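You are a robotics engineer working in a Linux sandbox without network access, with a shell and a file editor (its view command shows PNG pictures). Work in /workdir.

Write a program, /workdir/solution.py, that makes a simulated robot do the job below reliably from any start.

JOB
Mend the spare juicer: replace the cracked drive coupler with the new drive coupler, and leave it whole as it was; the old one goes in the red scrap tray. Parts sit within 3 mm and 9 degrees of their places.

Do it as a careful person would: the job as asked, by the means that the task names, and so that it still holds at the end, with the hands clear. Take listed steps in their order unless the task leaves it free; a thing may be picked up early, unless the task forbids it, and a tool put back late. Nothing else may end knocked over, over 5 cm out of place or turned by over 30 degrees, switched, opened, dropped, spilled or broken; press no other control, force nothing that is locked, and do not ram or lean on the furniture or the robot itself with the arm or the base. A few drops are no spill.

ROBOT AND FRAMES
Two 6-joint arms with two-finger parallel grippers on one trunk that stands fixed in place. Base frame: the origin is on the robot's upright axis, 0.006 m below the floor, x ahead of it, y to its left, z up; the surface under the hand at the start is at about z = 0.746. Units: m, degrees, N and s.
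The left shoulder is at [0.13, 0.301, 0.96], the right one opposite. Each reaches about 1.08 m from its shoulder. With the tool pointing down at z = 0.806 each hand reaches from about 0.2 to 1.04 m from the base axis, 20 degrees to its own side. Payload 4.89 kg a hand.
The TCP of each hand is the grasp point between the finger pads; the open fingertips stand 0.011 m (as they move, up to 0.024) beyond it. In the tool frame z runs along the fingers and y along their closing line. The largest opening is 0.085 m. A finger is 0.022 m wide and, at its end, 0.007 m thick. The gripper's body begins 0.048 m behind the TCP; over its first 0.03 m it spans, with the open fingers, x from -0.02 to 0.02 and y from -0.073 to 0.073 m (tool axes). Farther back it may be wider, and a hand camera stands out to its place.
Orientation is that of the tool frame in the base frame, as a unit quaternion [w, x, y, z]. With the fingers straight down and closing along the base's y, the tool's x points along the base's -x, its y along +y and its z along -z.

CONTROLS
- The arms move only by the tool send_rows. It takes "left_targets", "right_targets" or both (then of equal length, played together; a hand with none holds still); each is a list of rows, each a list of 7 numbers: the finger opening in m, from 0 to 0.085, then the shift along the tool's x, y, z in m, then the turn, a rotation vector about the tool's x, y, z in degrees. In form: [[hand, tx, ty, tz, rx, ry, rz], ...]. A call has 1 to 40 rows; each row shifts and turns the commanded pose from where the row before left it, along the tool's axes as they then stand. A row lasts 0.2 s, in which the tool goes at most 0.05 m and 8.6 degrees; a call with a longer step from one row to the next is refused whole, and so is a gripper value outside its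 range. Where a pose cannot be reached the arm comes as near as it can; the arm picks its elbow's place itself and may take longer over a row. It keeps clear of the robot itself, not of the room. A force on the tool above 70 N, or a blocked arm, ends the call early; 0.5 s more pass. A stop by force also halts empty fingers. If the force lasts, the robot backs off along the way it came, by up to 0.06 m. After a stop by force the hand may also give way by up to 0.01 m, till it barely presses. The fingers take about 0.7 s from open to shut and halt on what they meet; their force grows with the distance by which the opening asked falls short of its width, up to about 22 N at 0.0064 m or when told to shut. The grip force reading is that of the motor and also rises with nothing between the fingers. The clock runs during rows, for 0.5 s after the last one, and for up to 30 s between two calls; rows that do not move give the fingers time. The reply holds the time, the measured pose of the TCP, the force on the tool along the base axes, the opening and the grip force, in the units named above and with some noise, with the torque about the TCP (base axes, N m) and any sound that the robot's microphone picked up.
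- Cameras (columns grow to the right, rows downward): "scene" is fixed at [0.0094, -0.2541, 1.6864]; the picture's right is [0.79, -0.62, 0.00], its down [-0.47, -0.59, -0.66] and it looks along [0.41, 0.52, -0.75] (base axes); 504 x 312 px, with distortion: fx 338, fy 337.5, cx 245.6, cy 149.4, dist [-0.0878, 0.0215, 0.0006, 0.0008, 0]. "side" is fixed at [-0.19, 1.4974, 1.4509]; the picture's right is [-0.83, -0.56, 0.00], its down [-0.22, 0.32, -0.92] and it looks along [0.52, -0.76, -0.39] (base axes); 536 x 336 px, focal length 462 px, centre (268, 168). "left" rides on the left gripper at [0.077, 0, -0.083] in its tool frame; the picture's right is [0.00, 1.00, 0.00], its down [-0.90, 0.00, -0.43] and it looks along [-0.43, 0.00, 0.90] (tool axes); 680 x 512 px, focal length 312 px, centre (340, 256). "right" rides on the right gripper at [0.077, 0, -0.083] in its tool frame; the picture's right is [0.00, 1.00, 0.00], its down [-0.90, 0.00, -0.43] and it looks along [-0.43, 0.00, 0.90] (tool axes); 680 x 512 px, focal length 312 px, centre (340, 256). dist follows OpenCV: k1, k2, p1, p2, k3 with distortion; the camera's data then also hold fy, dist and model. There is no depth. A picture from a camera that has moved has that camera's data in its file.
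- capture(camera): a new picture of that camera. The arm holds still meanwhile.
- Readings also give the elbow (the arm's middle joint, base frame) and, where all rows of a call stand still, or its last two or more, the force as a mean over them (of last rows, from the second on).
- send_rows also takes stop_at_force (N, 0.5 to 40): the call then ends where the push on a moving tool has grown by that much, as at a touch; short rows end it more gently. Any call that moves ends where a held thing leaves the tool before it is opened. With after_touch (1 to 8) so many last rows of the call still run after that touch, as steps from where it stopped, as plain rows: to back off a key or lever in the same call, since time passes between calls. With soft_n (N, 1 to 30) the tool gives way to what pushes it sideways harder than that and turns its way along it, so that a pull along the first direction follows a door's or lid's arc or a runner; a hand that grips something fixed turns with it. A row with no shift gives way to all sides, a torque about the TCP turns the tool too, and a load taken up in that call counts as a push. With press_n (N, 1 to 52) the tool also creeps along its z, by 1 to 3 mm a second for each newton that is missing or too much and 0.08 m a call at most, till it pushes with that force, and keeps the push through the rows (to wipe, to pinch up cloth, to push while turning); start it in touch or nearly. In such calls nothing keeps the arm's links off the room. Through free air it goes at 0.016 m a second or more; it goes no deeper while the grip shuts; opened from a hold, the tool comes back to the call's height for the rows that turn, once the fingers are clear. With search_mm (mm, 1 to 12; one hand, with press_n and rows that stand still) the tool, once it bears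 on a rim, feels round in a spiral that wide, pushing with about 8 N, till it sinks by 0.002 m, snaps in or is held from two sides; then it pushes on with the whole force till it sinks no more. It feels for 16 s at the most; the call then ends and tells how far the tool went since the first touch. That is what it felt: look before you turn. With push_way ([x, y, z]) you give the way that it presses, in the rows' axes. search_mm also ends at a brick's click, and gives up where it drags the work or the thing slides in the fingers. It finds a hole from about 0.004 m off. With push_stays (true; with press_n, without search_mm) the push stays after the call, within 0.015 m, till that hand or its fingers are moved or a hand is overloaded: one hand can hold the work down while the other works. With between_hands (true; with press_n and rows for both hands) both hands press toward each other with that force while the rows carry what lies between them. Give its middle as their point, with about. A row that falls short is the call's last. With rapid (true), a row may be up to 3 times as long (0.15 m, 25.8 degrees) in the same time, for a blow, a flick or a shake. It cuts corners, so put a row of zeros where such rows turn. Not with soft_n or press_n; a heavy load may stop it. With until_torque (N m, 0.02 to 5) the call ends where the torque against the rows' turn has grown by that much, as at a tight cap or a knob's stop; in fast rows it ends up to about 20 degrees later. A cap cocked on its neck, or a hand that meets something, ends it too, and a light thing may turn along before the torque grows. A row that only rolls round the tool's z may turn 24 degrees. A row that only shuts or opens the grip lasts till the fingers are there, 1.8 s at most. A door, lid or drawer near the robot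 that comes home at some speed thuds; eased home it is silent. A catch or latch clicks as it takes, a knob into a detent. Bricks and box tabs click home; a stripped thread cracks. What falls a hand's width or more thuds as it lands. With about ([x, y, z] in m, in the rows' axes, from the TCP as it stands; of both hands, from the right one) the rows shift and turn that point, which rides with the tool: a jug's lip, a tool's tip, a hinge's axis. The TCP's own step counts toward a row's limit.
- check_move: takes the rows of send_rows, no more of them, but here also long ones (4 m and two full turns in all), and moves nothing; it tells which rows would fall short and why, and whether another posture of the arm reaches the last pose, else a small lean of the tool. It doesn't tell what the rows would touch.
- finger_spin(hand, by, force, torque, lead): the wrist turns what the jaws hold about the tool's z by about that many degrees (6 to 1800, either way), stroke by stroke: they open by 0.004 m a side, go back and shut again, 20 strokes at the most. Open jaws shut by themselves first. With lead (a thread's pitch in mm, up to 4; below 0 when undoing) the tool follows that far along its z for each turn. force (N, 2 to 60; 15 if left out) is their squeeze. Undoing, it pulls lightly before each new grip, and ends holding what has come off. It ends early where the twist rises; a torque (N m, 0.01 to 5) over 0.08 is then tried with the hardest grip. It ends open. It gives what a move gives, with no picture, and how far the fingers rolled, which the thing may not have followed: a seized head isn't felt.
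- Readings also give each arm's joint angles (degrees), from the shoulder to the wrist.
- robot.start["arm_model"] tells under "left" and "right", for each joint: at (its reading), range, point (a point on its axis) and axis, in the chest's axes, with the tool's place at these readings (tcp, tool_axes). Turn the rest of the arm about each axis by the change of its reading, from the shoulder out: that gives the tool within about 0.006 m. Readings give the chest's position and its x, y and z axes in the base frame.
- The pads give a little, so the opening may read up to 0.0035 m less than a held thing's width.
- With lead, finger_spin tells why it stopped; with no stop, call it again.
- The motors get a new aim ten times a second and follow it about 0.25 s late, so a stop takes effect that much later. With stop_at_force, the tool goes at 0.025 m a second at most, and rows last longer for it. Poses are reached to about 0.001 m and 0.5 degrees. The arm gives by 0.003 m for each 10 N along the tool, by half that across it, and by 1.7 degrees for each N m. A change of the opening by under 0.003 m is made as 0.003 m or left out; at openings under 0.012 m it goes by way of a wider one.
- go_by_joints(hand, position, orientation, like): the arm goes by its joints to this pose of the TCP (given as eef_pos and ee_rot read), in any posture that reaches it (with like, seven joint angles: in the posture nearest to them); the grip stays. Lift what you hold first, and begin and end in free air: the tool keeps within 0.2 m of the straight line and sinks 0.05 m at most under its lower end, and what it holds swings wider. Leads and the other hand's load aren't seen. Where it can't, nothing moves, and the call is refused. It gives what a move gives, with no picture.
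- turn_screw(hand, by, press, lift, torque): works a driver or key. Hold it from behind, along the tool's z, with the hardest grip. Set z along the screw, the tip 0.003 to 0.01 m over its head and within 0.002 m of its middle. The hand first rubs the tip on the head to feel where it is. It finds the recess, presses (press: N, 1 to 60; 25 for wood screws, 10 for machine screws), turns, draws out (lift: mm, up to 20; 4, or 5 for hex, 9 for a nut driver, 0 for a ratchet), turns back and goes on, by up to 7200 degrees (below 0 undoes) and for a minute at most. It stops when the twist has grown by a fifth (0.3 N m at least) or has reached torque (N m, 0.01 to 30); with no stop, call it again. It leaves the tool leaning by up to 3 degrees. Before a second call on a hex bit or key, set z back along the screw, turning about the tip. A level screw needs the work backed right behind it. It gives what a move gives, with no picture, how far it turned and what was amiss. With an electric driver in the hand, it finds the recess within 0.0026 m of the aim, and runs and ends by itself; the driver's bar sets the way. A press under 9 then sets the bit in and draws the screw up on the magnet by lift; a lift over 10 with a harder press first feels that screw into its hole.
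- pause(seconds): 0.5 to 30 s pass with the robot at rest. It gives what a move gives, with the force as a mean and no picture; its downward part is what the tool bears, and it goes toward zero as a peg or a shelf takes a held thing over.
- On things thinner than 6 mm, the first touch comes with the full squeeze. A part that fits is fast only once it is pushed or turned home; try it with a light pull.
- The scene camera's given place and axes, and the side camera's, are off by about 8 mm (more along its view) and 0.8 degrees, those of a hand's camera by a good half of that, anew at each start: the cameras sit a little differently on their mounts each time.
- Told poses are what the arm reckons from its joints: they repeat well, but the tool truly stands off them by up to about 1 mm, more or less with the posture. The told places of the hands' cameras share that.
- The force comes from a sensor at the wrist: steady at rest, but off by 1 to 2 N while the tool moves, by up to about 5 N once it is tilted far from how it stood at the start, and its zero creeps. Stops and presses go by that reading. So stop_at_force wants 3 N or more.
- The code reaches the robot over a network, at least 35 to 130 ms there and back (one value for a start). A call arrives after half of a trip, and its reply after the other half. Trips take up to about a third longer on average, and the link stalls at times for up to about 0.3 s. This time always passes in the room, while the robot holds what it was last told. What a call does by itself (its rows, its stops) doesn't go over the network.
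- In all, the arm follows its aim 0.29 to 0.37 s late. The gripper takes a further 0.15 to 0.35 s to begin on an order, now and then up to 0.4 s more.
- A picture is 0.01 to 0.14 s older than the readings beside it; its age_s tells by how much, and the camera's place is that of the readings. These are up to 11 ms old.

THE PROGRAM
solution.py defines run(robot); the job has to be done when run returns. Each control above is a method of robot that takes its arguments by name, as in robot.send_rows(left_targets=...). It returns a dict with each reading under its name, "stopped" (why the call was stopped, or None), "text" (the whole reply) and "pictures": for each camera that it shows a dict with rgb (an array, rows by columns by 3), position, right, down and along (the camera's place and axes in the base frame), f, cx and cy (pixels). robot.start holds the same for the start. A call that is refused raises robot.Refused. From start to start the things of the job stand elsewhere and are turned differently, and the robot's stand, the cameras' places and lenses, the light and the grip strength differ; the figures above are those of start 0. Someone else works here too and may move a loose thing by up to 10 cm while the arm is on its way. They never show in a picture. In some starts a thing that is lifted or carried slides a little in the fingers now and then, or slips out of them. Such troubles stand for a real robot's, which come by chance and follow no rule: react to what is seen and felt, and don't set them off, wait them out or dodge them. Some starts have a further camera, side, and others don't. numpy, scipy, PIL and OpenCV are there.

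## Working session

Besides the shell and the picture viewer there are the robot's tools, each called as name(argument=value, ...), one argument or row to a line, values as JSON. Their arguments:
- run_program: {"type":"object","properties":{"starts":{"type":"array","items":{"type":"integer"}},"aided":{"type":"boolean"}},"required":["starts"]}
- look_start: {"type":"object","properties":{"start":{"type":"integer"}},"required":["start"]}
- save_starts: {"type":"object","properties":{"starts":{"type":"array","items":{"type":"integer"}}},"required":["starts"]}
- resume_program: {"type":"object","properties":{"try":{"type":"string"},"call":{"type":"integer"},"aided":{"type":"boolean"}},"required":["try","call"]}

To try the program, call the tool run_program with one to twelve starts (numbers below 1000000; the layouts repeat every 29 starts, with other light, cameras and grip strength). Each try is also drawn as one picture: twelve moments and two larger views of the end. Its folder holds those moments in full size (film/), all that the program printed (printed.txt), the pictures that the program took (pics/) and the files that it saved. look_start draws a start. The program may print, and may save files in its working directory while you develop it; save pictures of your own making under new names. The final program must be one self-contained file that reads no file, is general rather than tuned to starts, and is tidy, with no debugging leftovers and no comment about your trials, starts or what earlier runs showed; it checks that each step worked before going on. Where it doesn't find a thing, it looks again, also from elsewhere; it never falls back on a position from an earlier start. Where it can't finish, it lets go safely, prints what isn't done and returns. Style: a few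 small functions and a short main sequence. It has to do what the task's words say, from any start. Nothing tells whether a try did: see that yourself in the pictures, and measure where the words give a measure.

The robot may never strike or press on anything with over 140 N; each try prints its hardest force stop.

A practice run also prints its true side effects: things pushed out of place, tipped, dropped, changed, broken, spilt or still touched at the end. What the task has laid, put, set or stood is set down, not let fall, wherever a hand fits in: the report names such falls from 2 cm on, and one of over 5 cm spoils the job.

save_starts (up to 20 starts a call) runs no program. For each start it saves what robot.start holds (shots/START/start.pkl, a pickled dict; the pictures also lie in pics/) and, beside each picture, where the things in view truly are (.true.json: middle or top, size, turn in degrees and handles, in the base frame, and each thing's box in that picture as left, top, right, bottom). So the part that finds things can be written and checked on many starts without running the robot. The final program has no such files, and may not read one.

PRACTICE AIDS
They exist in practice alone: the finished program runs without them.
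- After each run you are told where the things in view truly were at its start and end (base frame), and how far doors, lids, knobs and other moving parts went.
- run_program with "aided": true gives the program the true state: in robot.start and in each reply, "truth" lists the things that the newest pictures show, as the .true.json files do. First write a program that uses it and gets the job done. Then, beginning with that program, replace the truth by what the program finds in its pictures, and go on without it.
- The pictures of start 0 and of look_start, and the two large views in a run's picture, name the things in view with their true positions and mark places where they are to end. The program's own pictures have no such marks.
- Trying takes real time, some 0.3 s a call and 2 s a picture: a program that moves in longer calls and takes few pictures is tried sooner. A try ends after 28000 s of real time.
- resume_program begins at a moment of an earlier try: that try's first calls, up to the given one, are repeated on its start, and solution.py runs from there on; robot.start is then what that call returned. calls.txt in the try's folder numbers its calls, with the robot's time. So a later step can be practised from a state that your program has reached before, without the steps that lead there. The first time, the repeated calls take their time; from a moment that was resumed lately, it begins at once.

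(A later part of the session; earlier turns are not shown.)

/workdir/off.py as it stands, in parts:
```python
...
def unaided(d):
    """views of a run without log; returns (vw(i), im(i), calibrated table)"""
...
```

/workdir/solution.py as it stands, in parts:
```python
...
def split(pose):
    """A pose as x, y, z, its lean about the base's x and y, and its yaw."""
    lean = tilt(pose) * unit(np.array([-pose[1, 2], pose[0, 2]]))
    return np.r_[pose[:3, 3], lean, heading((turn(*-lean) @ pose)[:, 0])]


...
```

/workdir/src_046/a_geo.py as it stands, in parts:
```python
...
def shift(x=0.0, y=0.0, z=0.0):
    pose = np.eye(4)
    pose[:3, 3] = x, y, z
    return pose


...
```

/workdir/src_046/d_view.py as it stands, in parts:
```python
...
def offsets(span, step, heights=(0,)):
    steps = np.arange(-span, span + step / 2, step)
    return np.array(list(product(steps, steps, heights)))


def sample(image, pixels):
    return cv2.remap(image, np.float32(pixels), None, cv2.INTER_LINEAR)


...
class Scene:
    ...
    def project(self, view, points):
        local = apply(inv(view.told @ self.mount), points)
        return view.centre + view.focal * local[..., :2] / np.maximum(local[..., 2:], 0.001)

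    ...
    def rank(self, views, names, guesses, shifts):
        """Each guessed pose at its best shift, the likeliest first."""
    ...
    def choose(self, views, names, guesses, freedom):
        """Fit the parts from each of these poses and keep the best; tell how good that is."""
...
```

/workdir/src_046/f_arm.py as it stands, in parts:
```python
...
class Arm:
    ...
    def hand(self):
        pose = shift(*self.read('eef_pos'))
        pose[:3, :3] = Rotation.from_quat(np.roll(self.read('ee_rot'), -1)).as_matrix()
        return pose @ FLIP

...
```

run_program(
  starts=[4036,4037,4038,4039,4040,4041,4042,4043,4044,4045],
)

```text
start 4036: the program ran to its end; ended at 653 s after 247 calls; force stops 0; side effects: none; picture: runs/055_start4036/film.png
truly, at the start (base frame, m): spare juicer middle [0.717, 0.182, 0.796], turned -83.0 degrees; new drive coupler middle [0.494, 0.221, 0.769], turned 87.0 degrees; juicer bowl middle [0.701, 0.18, 0.866], turned -83.0 degrees; pulp strainer middle [0.717, 0.182, 0.897], turned -83.0 degrees; reamer cone middle [0.717, 0.182, 0.914], turned -83.0 degrees; juicer cover middle [0.717, 0.182, 0.938], turned -83.0 degrees; scrap tray top [0.454, -0.182, 0.738], turned -97.0 degrees; red scrap tray middle [0.454, -0.182, 0.749], turned -97.0 degrees
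truly, at the end (base frame, m): spare juicer middle [0.716, 0.182, 0.796], turned -83.0 degrees; new drive coupler middle [0.716, 0.182, 0.872], turned 96.0 degrees; juicer bowl middle [0.699, 0.18, 0.866], turned -83.0 degrees; pulp strainer middle [0.716, 0.181, 0.897], turned -83.0 degrees; reamer cone middle [0.716, 0.182, 0.915], turned -83.0 degrees; juicer cover middle [0.717, 0.181, 0.938], turned -84.0 degrees; cracked drive coupler middle [0.451, -0.184, 0.773], turned -84.0 degrees; scrap tray top [0.454, -0.182, 0.738], turned -97.0 degrees; spare juicer leaflet middle [0.968, 0.402, 0.875], turned -98.0 degrees
new coupler: stopped in row 8 (left hand): the held thing left the tool; the commanded pose is now the measured one; trying again
cover: stopped in row 5 (left hand): the held thing left the tool; the commanded pose is now the measured one; trying again
The juicer is mended.

start 4037: the program ran to its end; ended at 550 s after 204 calls; force stops 0; side effects: none; picture: runs/055_start4037/film.png
truly, at the start (base frame, m): spare juicer middle [0.552, 0.209, 0.804], turned -103.0 degrees; new drive coupler middle [0.372, 0.336, 0.779], turned 116.0 degrees; juicer bowl middle [0.538, 0.213, 0.867], turned -103.0 degrees; pulp strainer middle [0.552, 0.209, 0.895], turned -103.0 degrees; reamer cone middle [0.552, 0.209, 0.91], turned -103.0 degrees; juicer cover middle [0.552, 0.209, 0.932], turned -103.0 degrees; scrap tray top [0.367, -0.169, 0.752], turned -85.0 degrees; spare juicer leaflet middle [0.609, 0.565, 0.876], turned -97.0 degrees; red scrap tray middle [0.367, -0.169, 0.763], turned -85.0 degrees
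truly, at the end (base frame, m): spare juicer middle [0.552, 0.21, 0.804], turned -103.0 degrees; new drive coupler middle [0.551, 0.21, 0.872], turned 78.0 degrees; juicer bowl middle [0.539, 0.212, 0.867], turned -104.0 degrees; pulp strainer middle [0.553, 0.209, 0.895], turned -101.0 degrees; reamer cone middle [0.551, 0.21, 0.91], turned -102.0 degrees; juicer cover middle [0.554, 0.209, 0.932], turned -102.0 degrees; cracked drive coupler middle [0.368, -0.171, 0.783], turned -103.0 degrees; scrap tray top [0.368, -0.17, 0.752], turned -85.0 degrees
The juicer is mended.

start 4038: the program ran to its end; ended at 520 s after 207 calls; force stops 0; side effects: none; picture: runs/055_start4038/film.png
truly, at the start (base frame, m): spare juicer middle [0.823, 0.129, 0.806], turned 152.0 degrees; new drive coupler middle [0.962, 0.345, 0.779], turned 124.0 degrees; juicer bowl middle [0.83, 0.143, 0.875], turned 152.0 degrees; pulp strainer middle [0.823, 0.129, 0.905], turned 152.0 degrees; reamer cone middle [0.823, 0.129, 0.922], turned 152.0 degrees; juicer cover middle [0.823, 0.129, 0.945], turned 152.0 degrees; scrap tray top [0.492, -0.134, 0.749], turned -129.0 degrees; red scrap tray middle [0.492, -0.134, 0.759], turned -129.0 degrees
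truly, at the end (base frame, m): spare juicer middle [0.823, 0.129, 0.806], turned 152.0 degrees; new drive coupler middle [0.823, 0.129, 0.88], turned 153.0 degrees; juicer bowl middle [0.83, 0.143, 0.875], turned 152.0 degrees; pulp strainer middle [0.823, 0.129, 0.905], turned 152.0 degrees; reamer cone middle [0.824, 0.13, 0.922], turned 153.0 degrees; juicer cover middle [0.821, 0.129, 0.945], turned 154.0 degrees; cracked drive coupler middle [0.49, -0.137, 0.783], turned 153.0 degrees; scrap tray top [0.492, -0.134, 0.749], turned -129.0 degrees; spare juicer leaflet middle [1.177, 0.09, 0.872], turned -146.0 degrees
The juicer is mended.

start 4039: the program ran to its end; ended at 551 s after 209 calls; force stops 0; side effects: none; picture: runs/055_start4039/film.png
truly, at the start (base frame, m): spare juicer middle [0.397, 0.191, 0.802], turned -93.0 degrees; new drive coupler middle [0.443, 0.318, 0.776], turned -134.0 degrees; juicer bowl middle [0.382, 0.191, 0.867], turned -93.0 degrees; pulp strainer middle [0.397, 0.191, 0.896], turned -93.0 degrees; reamer cone middle [0.397, 0.191, 0.912], turned -93.0 degrees; juicer cover middle [0.397, 0.191, 0.934], turned -93.0 degrees; scrap tray top [0.313, -0.127, 0.748], turned -96.0 degrees; spare juicer leaflet middle [0.742, 0.381, 0.879], turned -85.0 degrees; red scrap tray middle [0.313, -0.127, 0.759], turned -96.0 degrees
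truly, at the end (base frame, m): spare juicer middle [0.397, 0.191, 0.802], turned -93.0 degrees; new drive coupler middle [0.397, 0.191, 0.872], turned -92.0 degrees; juicer bowl middle [0.382, 0.192, 0.867], turned -92.0 degrees; pulp strainer middle [0.397, 0.191, 0.896], turned -93.0 degrees; reamer cone middle [0.396, 0.19, 0.912], turned -92.0 degrees; juicer cover middle [0.398, 0.191, 0.934], turned -92.0 degrees; cracked drive coupler middle [0.314, -0.129, 0.78], turned -92.0 degrees; scrap tray top [0.313, -0.127, 0.748], turned -96.0 degrees
The juicer is mended.

start 4040: the program ran to its end; ended at 520 s after 204 calls; force stops 0; side effects: none; picture: runs/055_start4040/film.png
truly, at the start (base frame, m): spare juicer middle [0.843, 0.236, 0.792], turned -85.0 degrees; new drive coupler middle [0.713, 0.271, 0.766], turned 14.0 degrees; juicer bowl middle [0.829, 0.234, 0.855], turned -85.0 degrees; pulp strainer middle [0.843, 0.236, 0.883], turned -85.0 degrees; reamer cone middle [0.843, 0.236, 0.898], turned -85.0 degrees; juicer cover middle [0.843, 0.236, 0.92], turned -85.0 degrees; scrap tray top [0.729, -0.239, 0.739], turned -90.0 degrees; red scrap tray middle [0.729, -0.239, 0.749], turned -90.0 degrees
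truly, at the end (base frame, m): spare juicer middle [0.843, 0.236, 0.792], turned -85.0 degrees; new drive coupler middle [0.843, 0.235, 0.859], turned 5.0 degrees; juicer bowl middle [0.829, 0.235, 0.855], turned -85.0 degrees; pulp strainer middle [0.843, 0.236, 0.883], turned -81.0 degrees; reamer cone middle [0.843, 0.235, 0.898], turned -86.0 degrees; juicer cover middle [0.844, 0.236, 0.92], turned -86.0 degrees; cracked drive coupler middle [0.726, -0.241, 0.77], turned -85.0 degrees; scrap tray top [0.729, -0.239, 0.739], turned -90.0 degrees; spare juicer leaflet middle [1.088, 0.406, 0.86], turned -72.0 degrees
The juicer is mended.

start 4041: the program ran to its end; ended at 580 s after 227 calls; force stops 0; side effects: none; picture: runs/055_start4041/film.png
truly, at the start (base frame, m): spare juicer middle [0.874, 0.195, 0.802], turned -64.0 degrees; new drive coupler middle [0.715, 0.318, 0.775], turned 49.0 degrees; juicer bowl middle [0.86, 0.188, 0.87], turned -64.0 degrees; pulp strainer middle [0.874, 0.195, 0.9], turned -64.0 degrees; reamer cone middle [0.874, 0.195, 0.917], turned -64.0 degrees; juicer cover middle [0.874, 0.195, 0.94], turned -64.0 degrees; scrap tray top [0.808, -0.201, 0.745], turned -80.0 degrees; red scrap tray middle [0.808, -0.201, 0.757], turned -80.0 degrees
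truly, at the end (base frame, m): spare juicer middle [0.874, 0.195, 0.802], turned -64.0 degrees; new drive coupler middle [0.875, 0.194, 0.875], turned 26.0 degrees; juicer bowl middle [0.861, 0.188, 0.87], turned -64.0 degrees; pulp strainer middle [0.875, 0.195, 0.9], turned -64.0 degrees; reamer cone middle [0.875, 0.195, 0.917], turned -65.0 degrees; juicer cover middle [0.876, 0.194, 0.94], turned -65.0 degrees; cracked drive coupler middle [0.804, -0.195, 0.779], turned -66.0 degrees; scrap tray top [0.808, -0.201, 0.745], turned -80.0 degrees; spare juicer leaflet middle [1.131, 0.443, 0.867], turned -68.0 degrees
cone: stopped in row 9 (left hand): the held thing left the tool; the commanded pose is now the measured one; trying again
bowl: the left arm fell short; trying again
The juicer is mended.

start 4042: the program ran to its end; ended at 622 s after 230 calls; force stops 0; side effects: none; picture: runs/055_start4042/film.png
truly, at the start (base frame, m): spare juicer middle [0.813, 0.132, 0.796], turned -105.0 degrees; new drive coupler middle [0.922, 0.249, 0.769], turned -50.0 degrees; juicer bowl middle [0.798, 0.136, 0.864], turned -105.0 degrees; pulp strainer middle [0.813, 0.132, 0.894], turned -105.0 degrees; reamer cone middle [0.813, 0.132, 0.911], turned -105.0 degrees; juicer cover middle [0.813, 0.132, 0.935], turned -105.0 degrees; scrap tray top [0.604, -0.125, 0.738], turned -120.0 degrees; red scrap tray middle [0.604, -0.125, 0.749], turned -120.0 degrees
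truly, at the end (base frame, m): spare juicer middle [0.813, 0.132, 0.796], turned -106.0 degrees; new drive coupler middle [0.813, 0.132, 0.869], turned -15.0 degrees; juicer bowl middle [0.8, 0.136, 0.864], turned -106.0 degrees; pulp strainer middle [0.814, 0.131, 0.894], turned -93.0 degrees; reamer cone middle [0.813, 0.132, 0.911], turned -104.0 degrees; juicer cover middle [0.813, 0.131, 0.935], turned -104.0 degrees; cracked drive coupler middle [0.604, -0.127, 0.772], turned -104.0 degrees; scrap tray top [0.604, -0.125, 0.738], turned -120.0 degrees
cracked coupler: the fingers met something; trying again
The juicer is mended.

start 4043: the program ran to its end; ended at 579 s after 221 calls; force stops 0; side effects: none; picture: runs/055_start4043/film.png
truly, at the start (base frame, m): spare juicer middle [0.61, 0.227, 0.804], turned -49.0 degrees; new drive coupler middle [0.512, 0.436, 0.778], turned -27.0 degrees; juicer bowl middle [0.599, 0.217, 0.87], turned -49.0 degrees; pulp strainer middle [0.61, 0.227, 0.899], turned -49.0 degrees; reamer cone middle [0.61, 0.227, 0.915], turned -49.0 degrees; juicer cover middle [0.61, 0.227, 0.937], turned -49.0 degrees; scrap tray top [0.545, -0.229, 0.75], turned -87.0 degrees; red scrap tray middle [0.545, -0.229, 0.76], turned -87.0 degrees
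truly, at the end (base frame, m): spare juicer middle [0.61, 0.227, 0.804], turned -49.0 degrees; new drive coupler middle [0.611, 0.227, 0.875], turned -50.0 degrees; juicer bowl middle [0.6, 0.217, 0.87], turned -49.0 degrees; pulp strainer middle [0.612, 0.226, 0.899], turned -50.0 degrees; reamer cone middle [0.611, 0.227, 0.915], turned -50.0 degrees; juicer cover middle [0.611, 0.226, 0.937], turned -51.0 degrees; cracked drive coupler middle [0.545, -0.233, 0.782], turned -49.0 degrees; scrap tray top [0.545, -0.229, 0.75], turned -87.0 degrees
cover: stopped in row 7 (left hand): the held thing left the tool; the commanded pose is now the measured one; trying again
The juicer is mended.

start 4044: the program ran to its end; ended at 530 s after 201 calls; force stops 0; side effects: none; picture: runs/055_start4044/film.png
truly, at the start (base frame, m): spare juicer middle [0.503, 0.285, 0.803], turned -114.0 degrees; new drive coupler middle [0.564, 0.524, 0.775], turned -4.0 degrees; juicer bowl middle [0.489, 0.291, 0.872], turned -114.0 degrees; pulp strainer middle [0.503, 0.285, 0.903], turned -114.0 degrees; reamer cone middle [0.503, 0.285, 0.92], turned -114.0 degrees; juicer cover middle [0.503, 0.285, 0.943], turned -114.0 degrees; scrap tray top [0.378, -0.097, 0.744], turned -95.0 degrees; red scrap tray middle [0.378, -0.097, 0.755], turned -95.0 degrees; spare juicer leaflet middle [0.764, 0.608, 0.865], turned -102.0 degrees
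truly, at the end (base frame, m): spare juicer middle [0.503, 0.285, 0.803], turned -115.0 degrees; new drive coupler middle [0.503, 0.285, 0.877], turned -24.0 degrees; juicer bowl middle [0.489, 0.292, 0.872], turned -114.0 degrees; pulp strainer middle [0.504, 0.285, 0.903], turned -113.0 degrees; reamer cone middle [0.503, 0.286, 0.92], turned -114.0 degrees; juicer cover middle [0.505, 0.285, 0.943], turned -109.0 degrees; cracked drive coupler middle [0.378, -0.097, 0.779], turned -113.0 degrees; scrap tray top [0.378, -0.097, 0.744], turned -95.0 degrees
The juicer is mended.

start 4045: the program ran to its end; ended at 513 s after 196 calls; force stops 0; side effects: none; picture: runs/055_start4045/film.png
truly, at the start (base frame, m): spare juicer middle [0.641, 0.196, 0.793], turned -115.0 degrees; new drive coupler middle [0.444, 0.241, 0.766], turned 50.0 degrees; juicer bowl middle [0.627, 0.203, 0.862], turned -115.0 degrees; pulp strainer middle [0.641, 0.196, 0.892], turned -115.0 degrees; reamer cone middle [0.641, 0.196, 0.909], turned -115.0 degrees; juicer cover middle [0.641, 0.196, 0.932], turned -115.0 degrees; scrap tray top [0.4, -0.113, 0.735], turned -93.0 degrees; spare juicer leaflet middle [0.852, 0.555, 0.873], turned -81.0 degrees; red scrap tray middle [0.4, -0.113, 0.746], turned -93.0 degrees
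truly, at the end (base frame, m): spare juicer middle [0.64, 0.198, 0.793], turned -115.0 degrees; new drive coupler middle [0.641, 0.198, 0.867], turned 65.0 degrees; juicer bowl middle [0.626, 0.204, 0.862], turned -115.0 degrees; pulp strainer middle [0.641, 0.198, 0.892], turned -115.0 degrees; reamer cone middle [0.641, 0.198, 0.909], turned -115.0 degrees; juicer cover middle [0.64, 0.198, 0.932], turned -114.0 degrees; cracked drive coupler middle [0.399, -0.111, 0.769], turned -115.0 degrees; scrap tray top [0.4, -0.113, 0.735], turned -93.0 degrees
The juicer is mended.
```

View /workdir/runs/055_start4042/film.png

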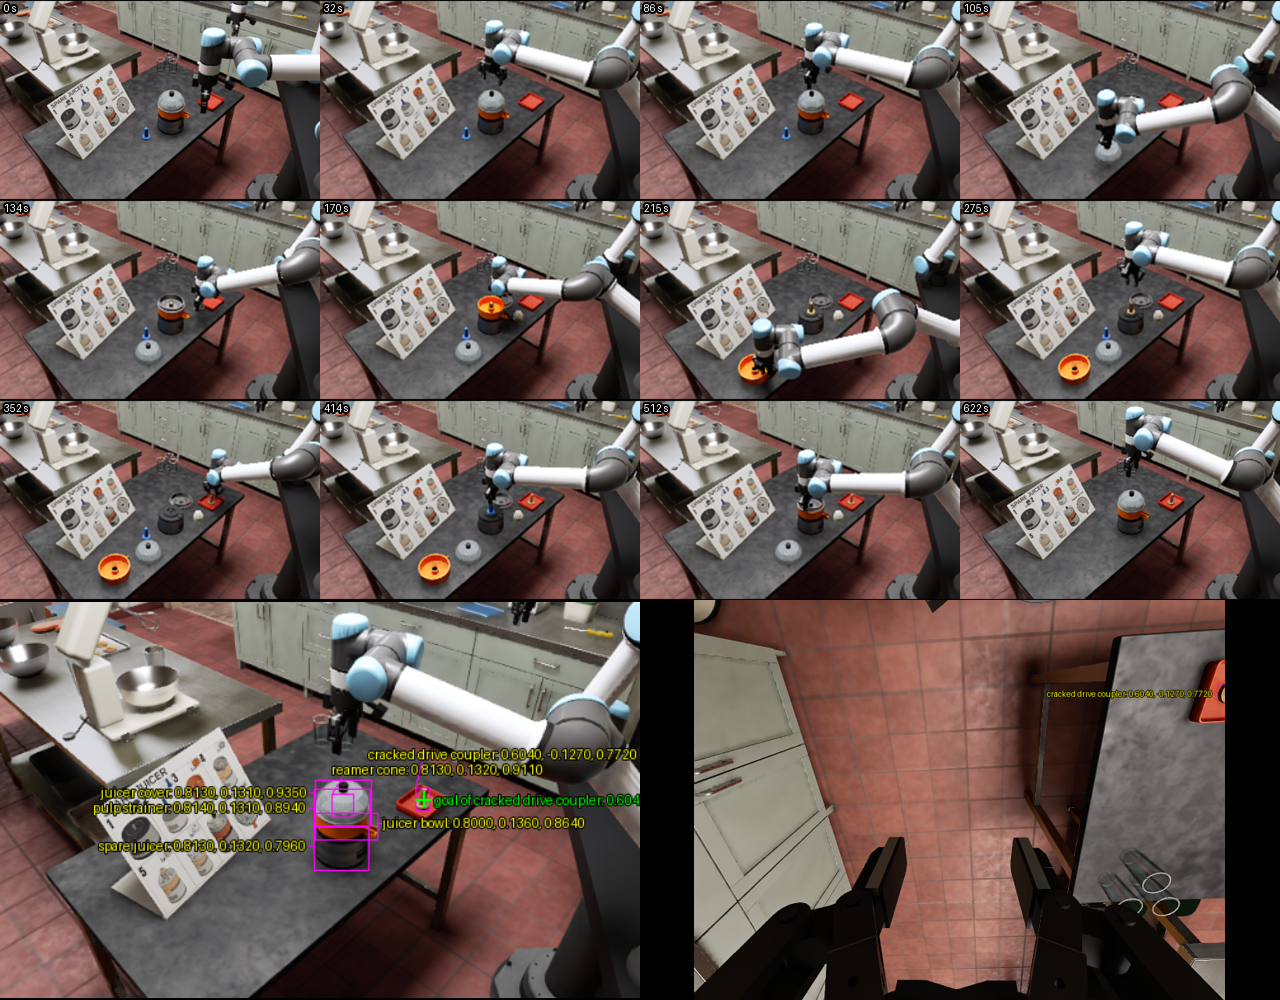

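```bash
cd /workdir && cmp solution.py runs/055_start4042/solution.py && echo same && python3 - <<'E'
import glob,cv2,numpy as np
fs=sorted(glob.glob('runs/055_start4042/pics/*_left.png'),key=lambda f:int(f.split('/')[-1].split('_')[0]))[1:]
print(len(fs))
ims=[]
for i in list(range(14,38))+list(range(len(fs)-20,len(fs)-4)):
    im=cv2.resize(cv2.imread(fs[i]),(226,170),interpolation=cv2.INTER_AREA); cv2.putText(im,str(i),(4,16),0,.55,(0,255,255),2); ims.append(im)
cv2.imwrite('pics/m.png',np.vstack([np.hstack(ims[i:i+8]) for i in range(0,40,8)]))
E
```

```text
same
58
```

View /workdir/pics/m.png

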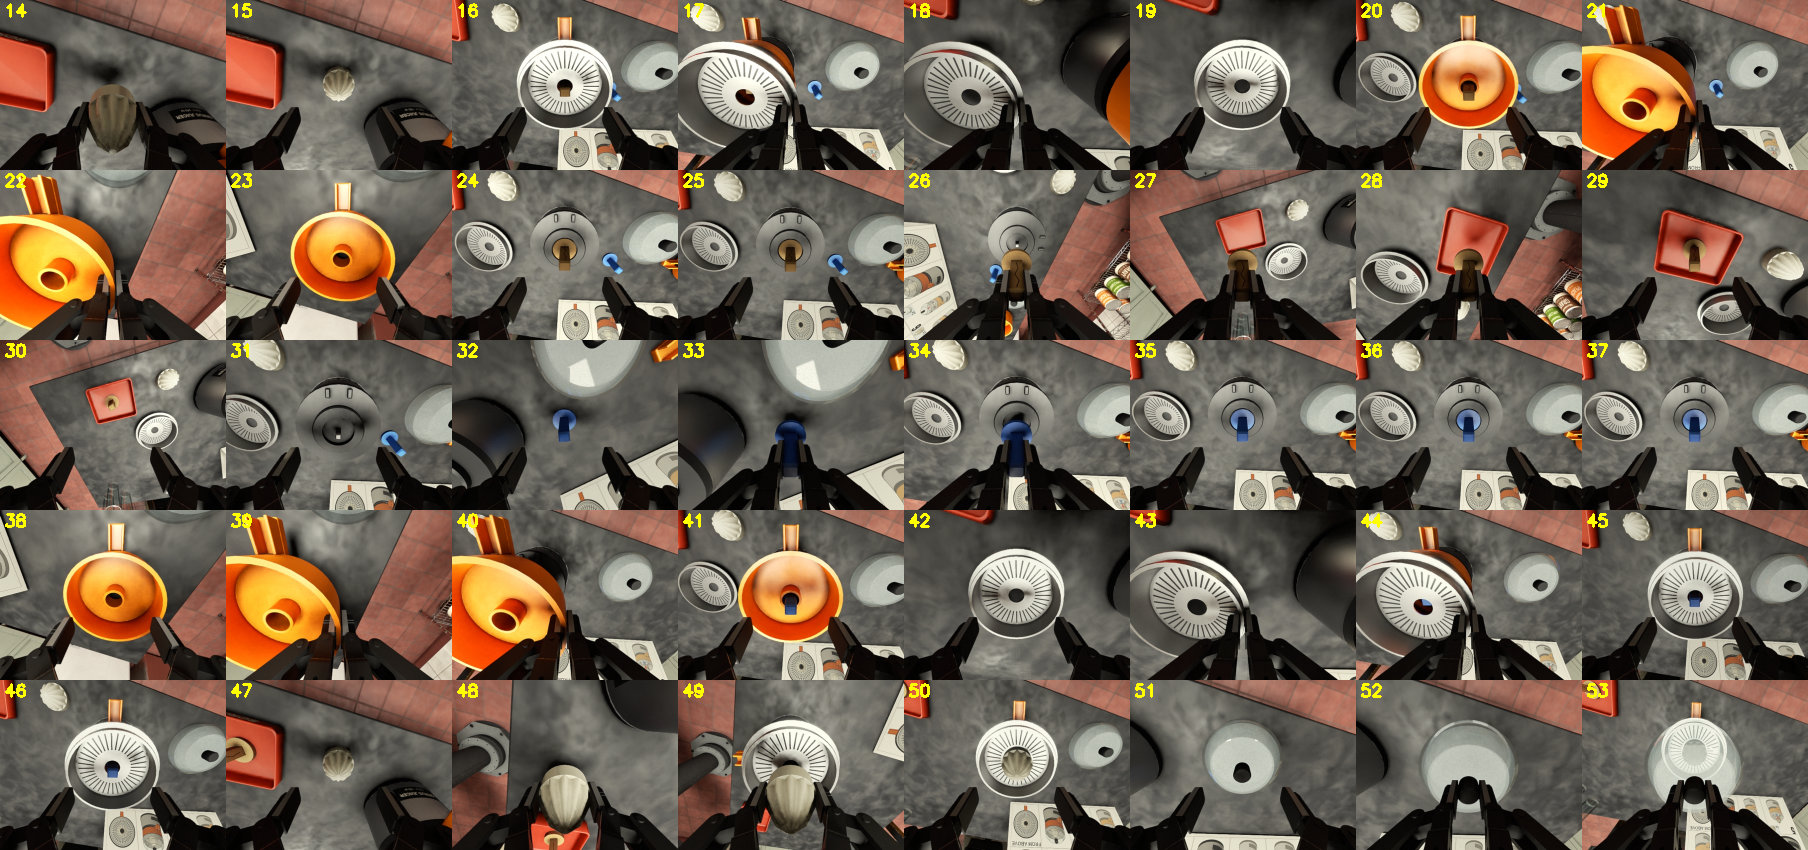

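```bash
cd /workdir && cat > t69.py <<'E'
from off import *
np.set_printoptions(precision=1)
vw,im,t=unaided('055_start4042'); P=dict(t.poses); [t.poses.pop(k) for k in ('cover','cone','old')]
def slots(v,p):
    a=np.linspace(0,2*np.pi,1440,endpoint=False); r=np.linspace(.028,.038,6)[:,None]*t.scale
    pts=np.dstack([r*np.cos(a),r*np.sin(a),0*r*a+.003])+p[:3,3]
    F=np.fft.rfft(sample(v.tone,t.project(v,pts)).mean((0,2))); n=20+abs(F[20:60]).argmax(); return n,round(float(-np.degrees(np.angle(F[n]))/n),1)
park=None
for i in (16,19,20,24,25,28,31,35,41,42,45,46):
    v=vw(i)
    g=P['strainer'] if i in (16,45,46) else park if park is not None else shift(*v.hand[:2,3],t.level)
    s=t.choose([v],['strainer'],t.rank([v],['strainer'],[g],offsets(.04,.002)),[.005,.005,.001]); p=t.poses['strainer']
    if i==19: park=p
    print(i,'%.2f'%s,1e3*p[:3,3],slots(v,p))
E
python3 t69.py
```

```text
16 0.79 [813.1 131.4 877.2] (np.int64(36), 0.1)
19 0.80 [789.4 -90.9 735.3] (np.int64(36), 1.0)
20 0.82 [789.2 -91.  735.3] (np.int64(36), 1.0)
24 0.83 [788.9 -90.9 735.3] (np.int64(36), 1.0)
25 0.82 [789.1 -90.9 735.1] (np.int64(36), 1.0)
28 0.77 [789.8 -90.6 735.1] (np.int64(36), 1.1)
31 0.78 [789.4 -90.6 735.3] (np.int64(36), 1.0)
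35 0.82 [789.2 -91.  735. ] (np.int64(36), 1.0)
41 0.81 [789.4 -90.9 735.2] (np.int64(36), 1.0)
42 0.80 [789.3 -90.7 735.5] (np.int64(36), 1.0)
45 0.76 [815.1 132.3 877.3] (np.int64(36), -4.5)
46 0.77 [814.6 131.1 877.2] (np.int64(36), 2.4)
```

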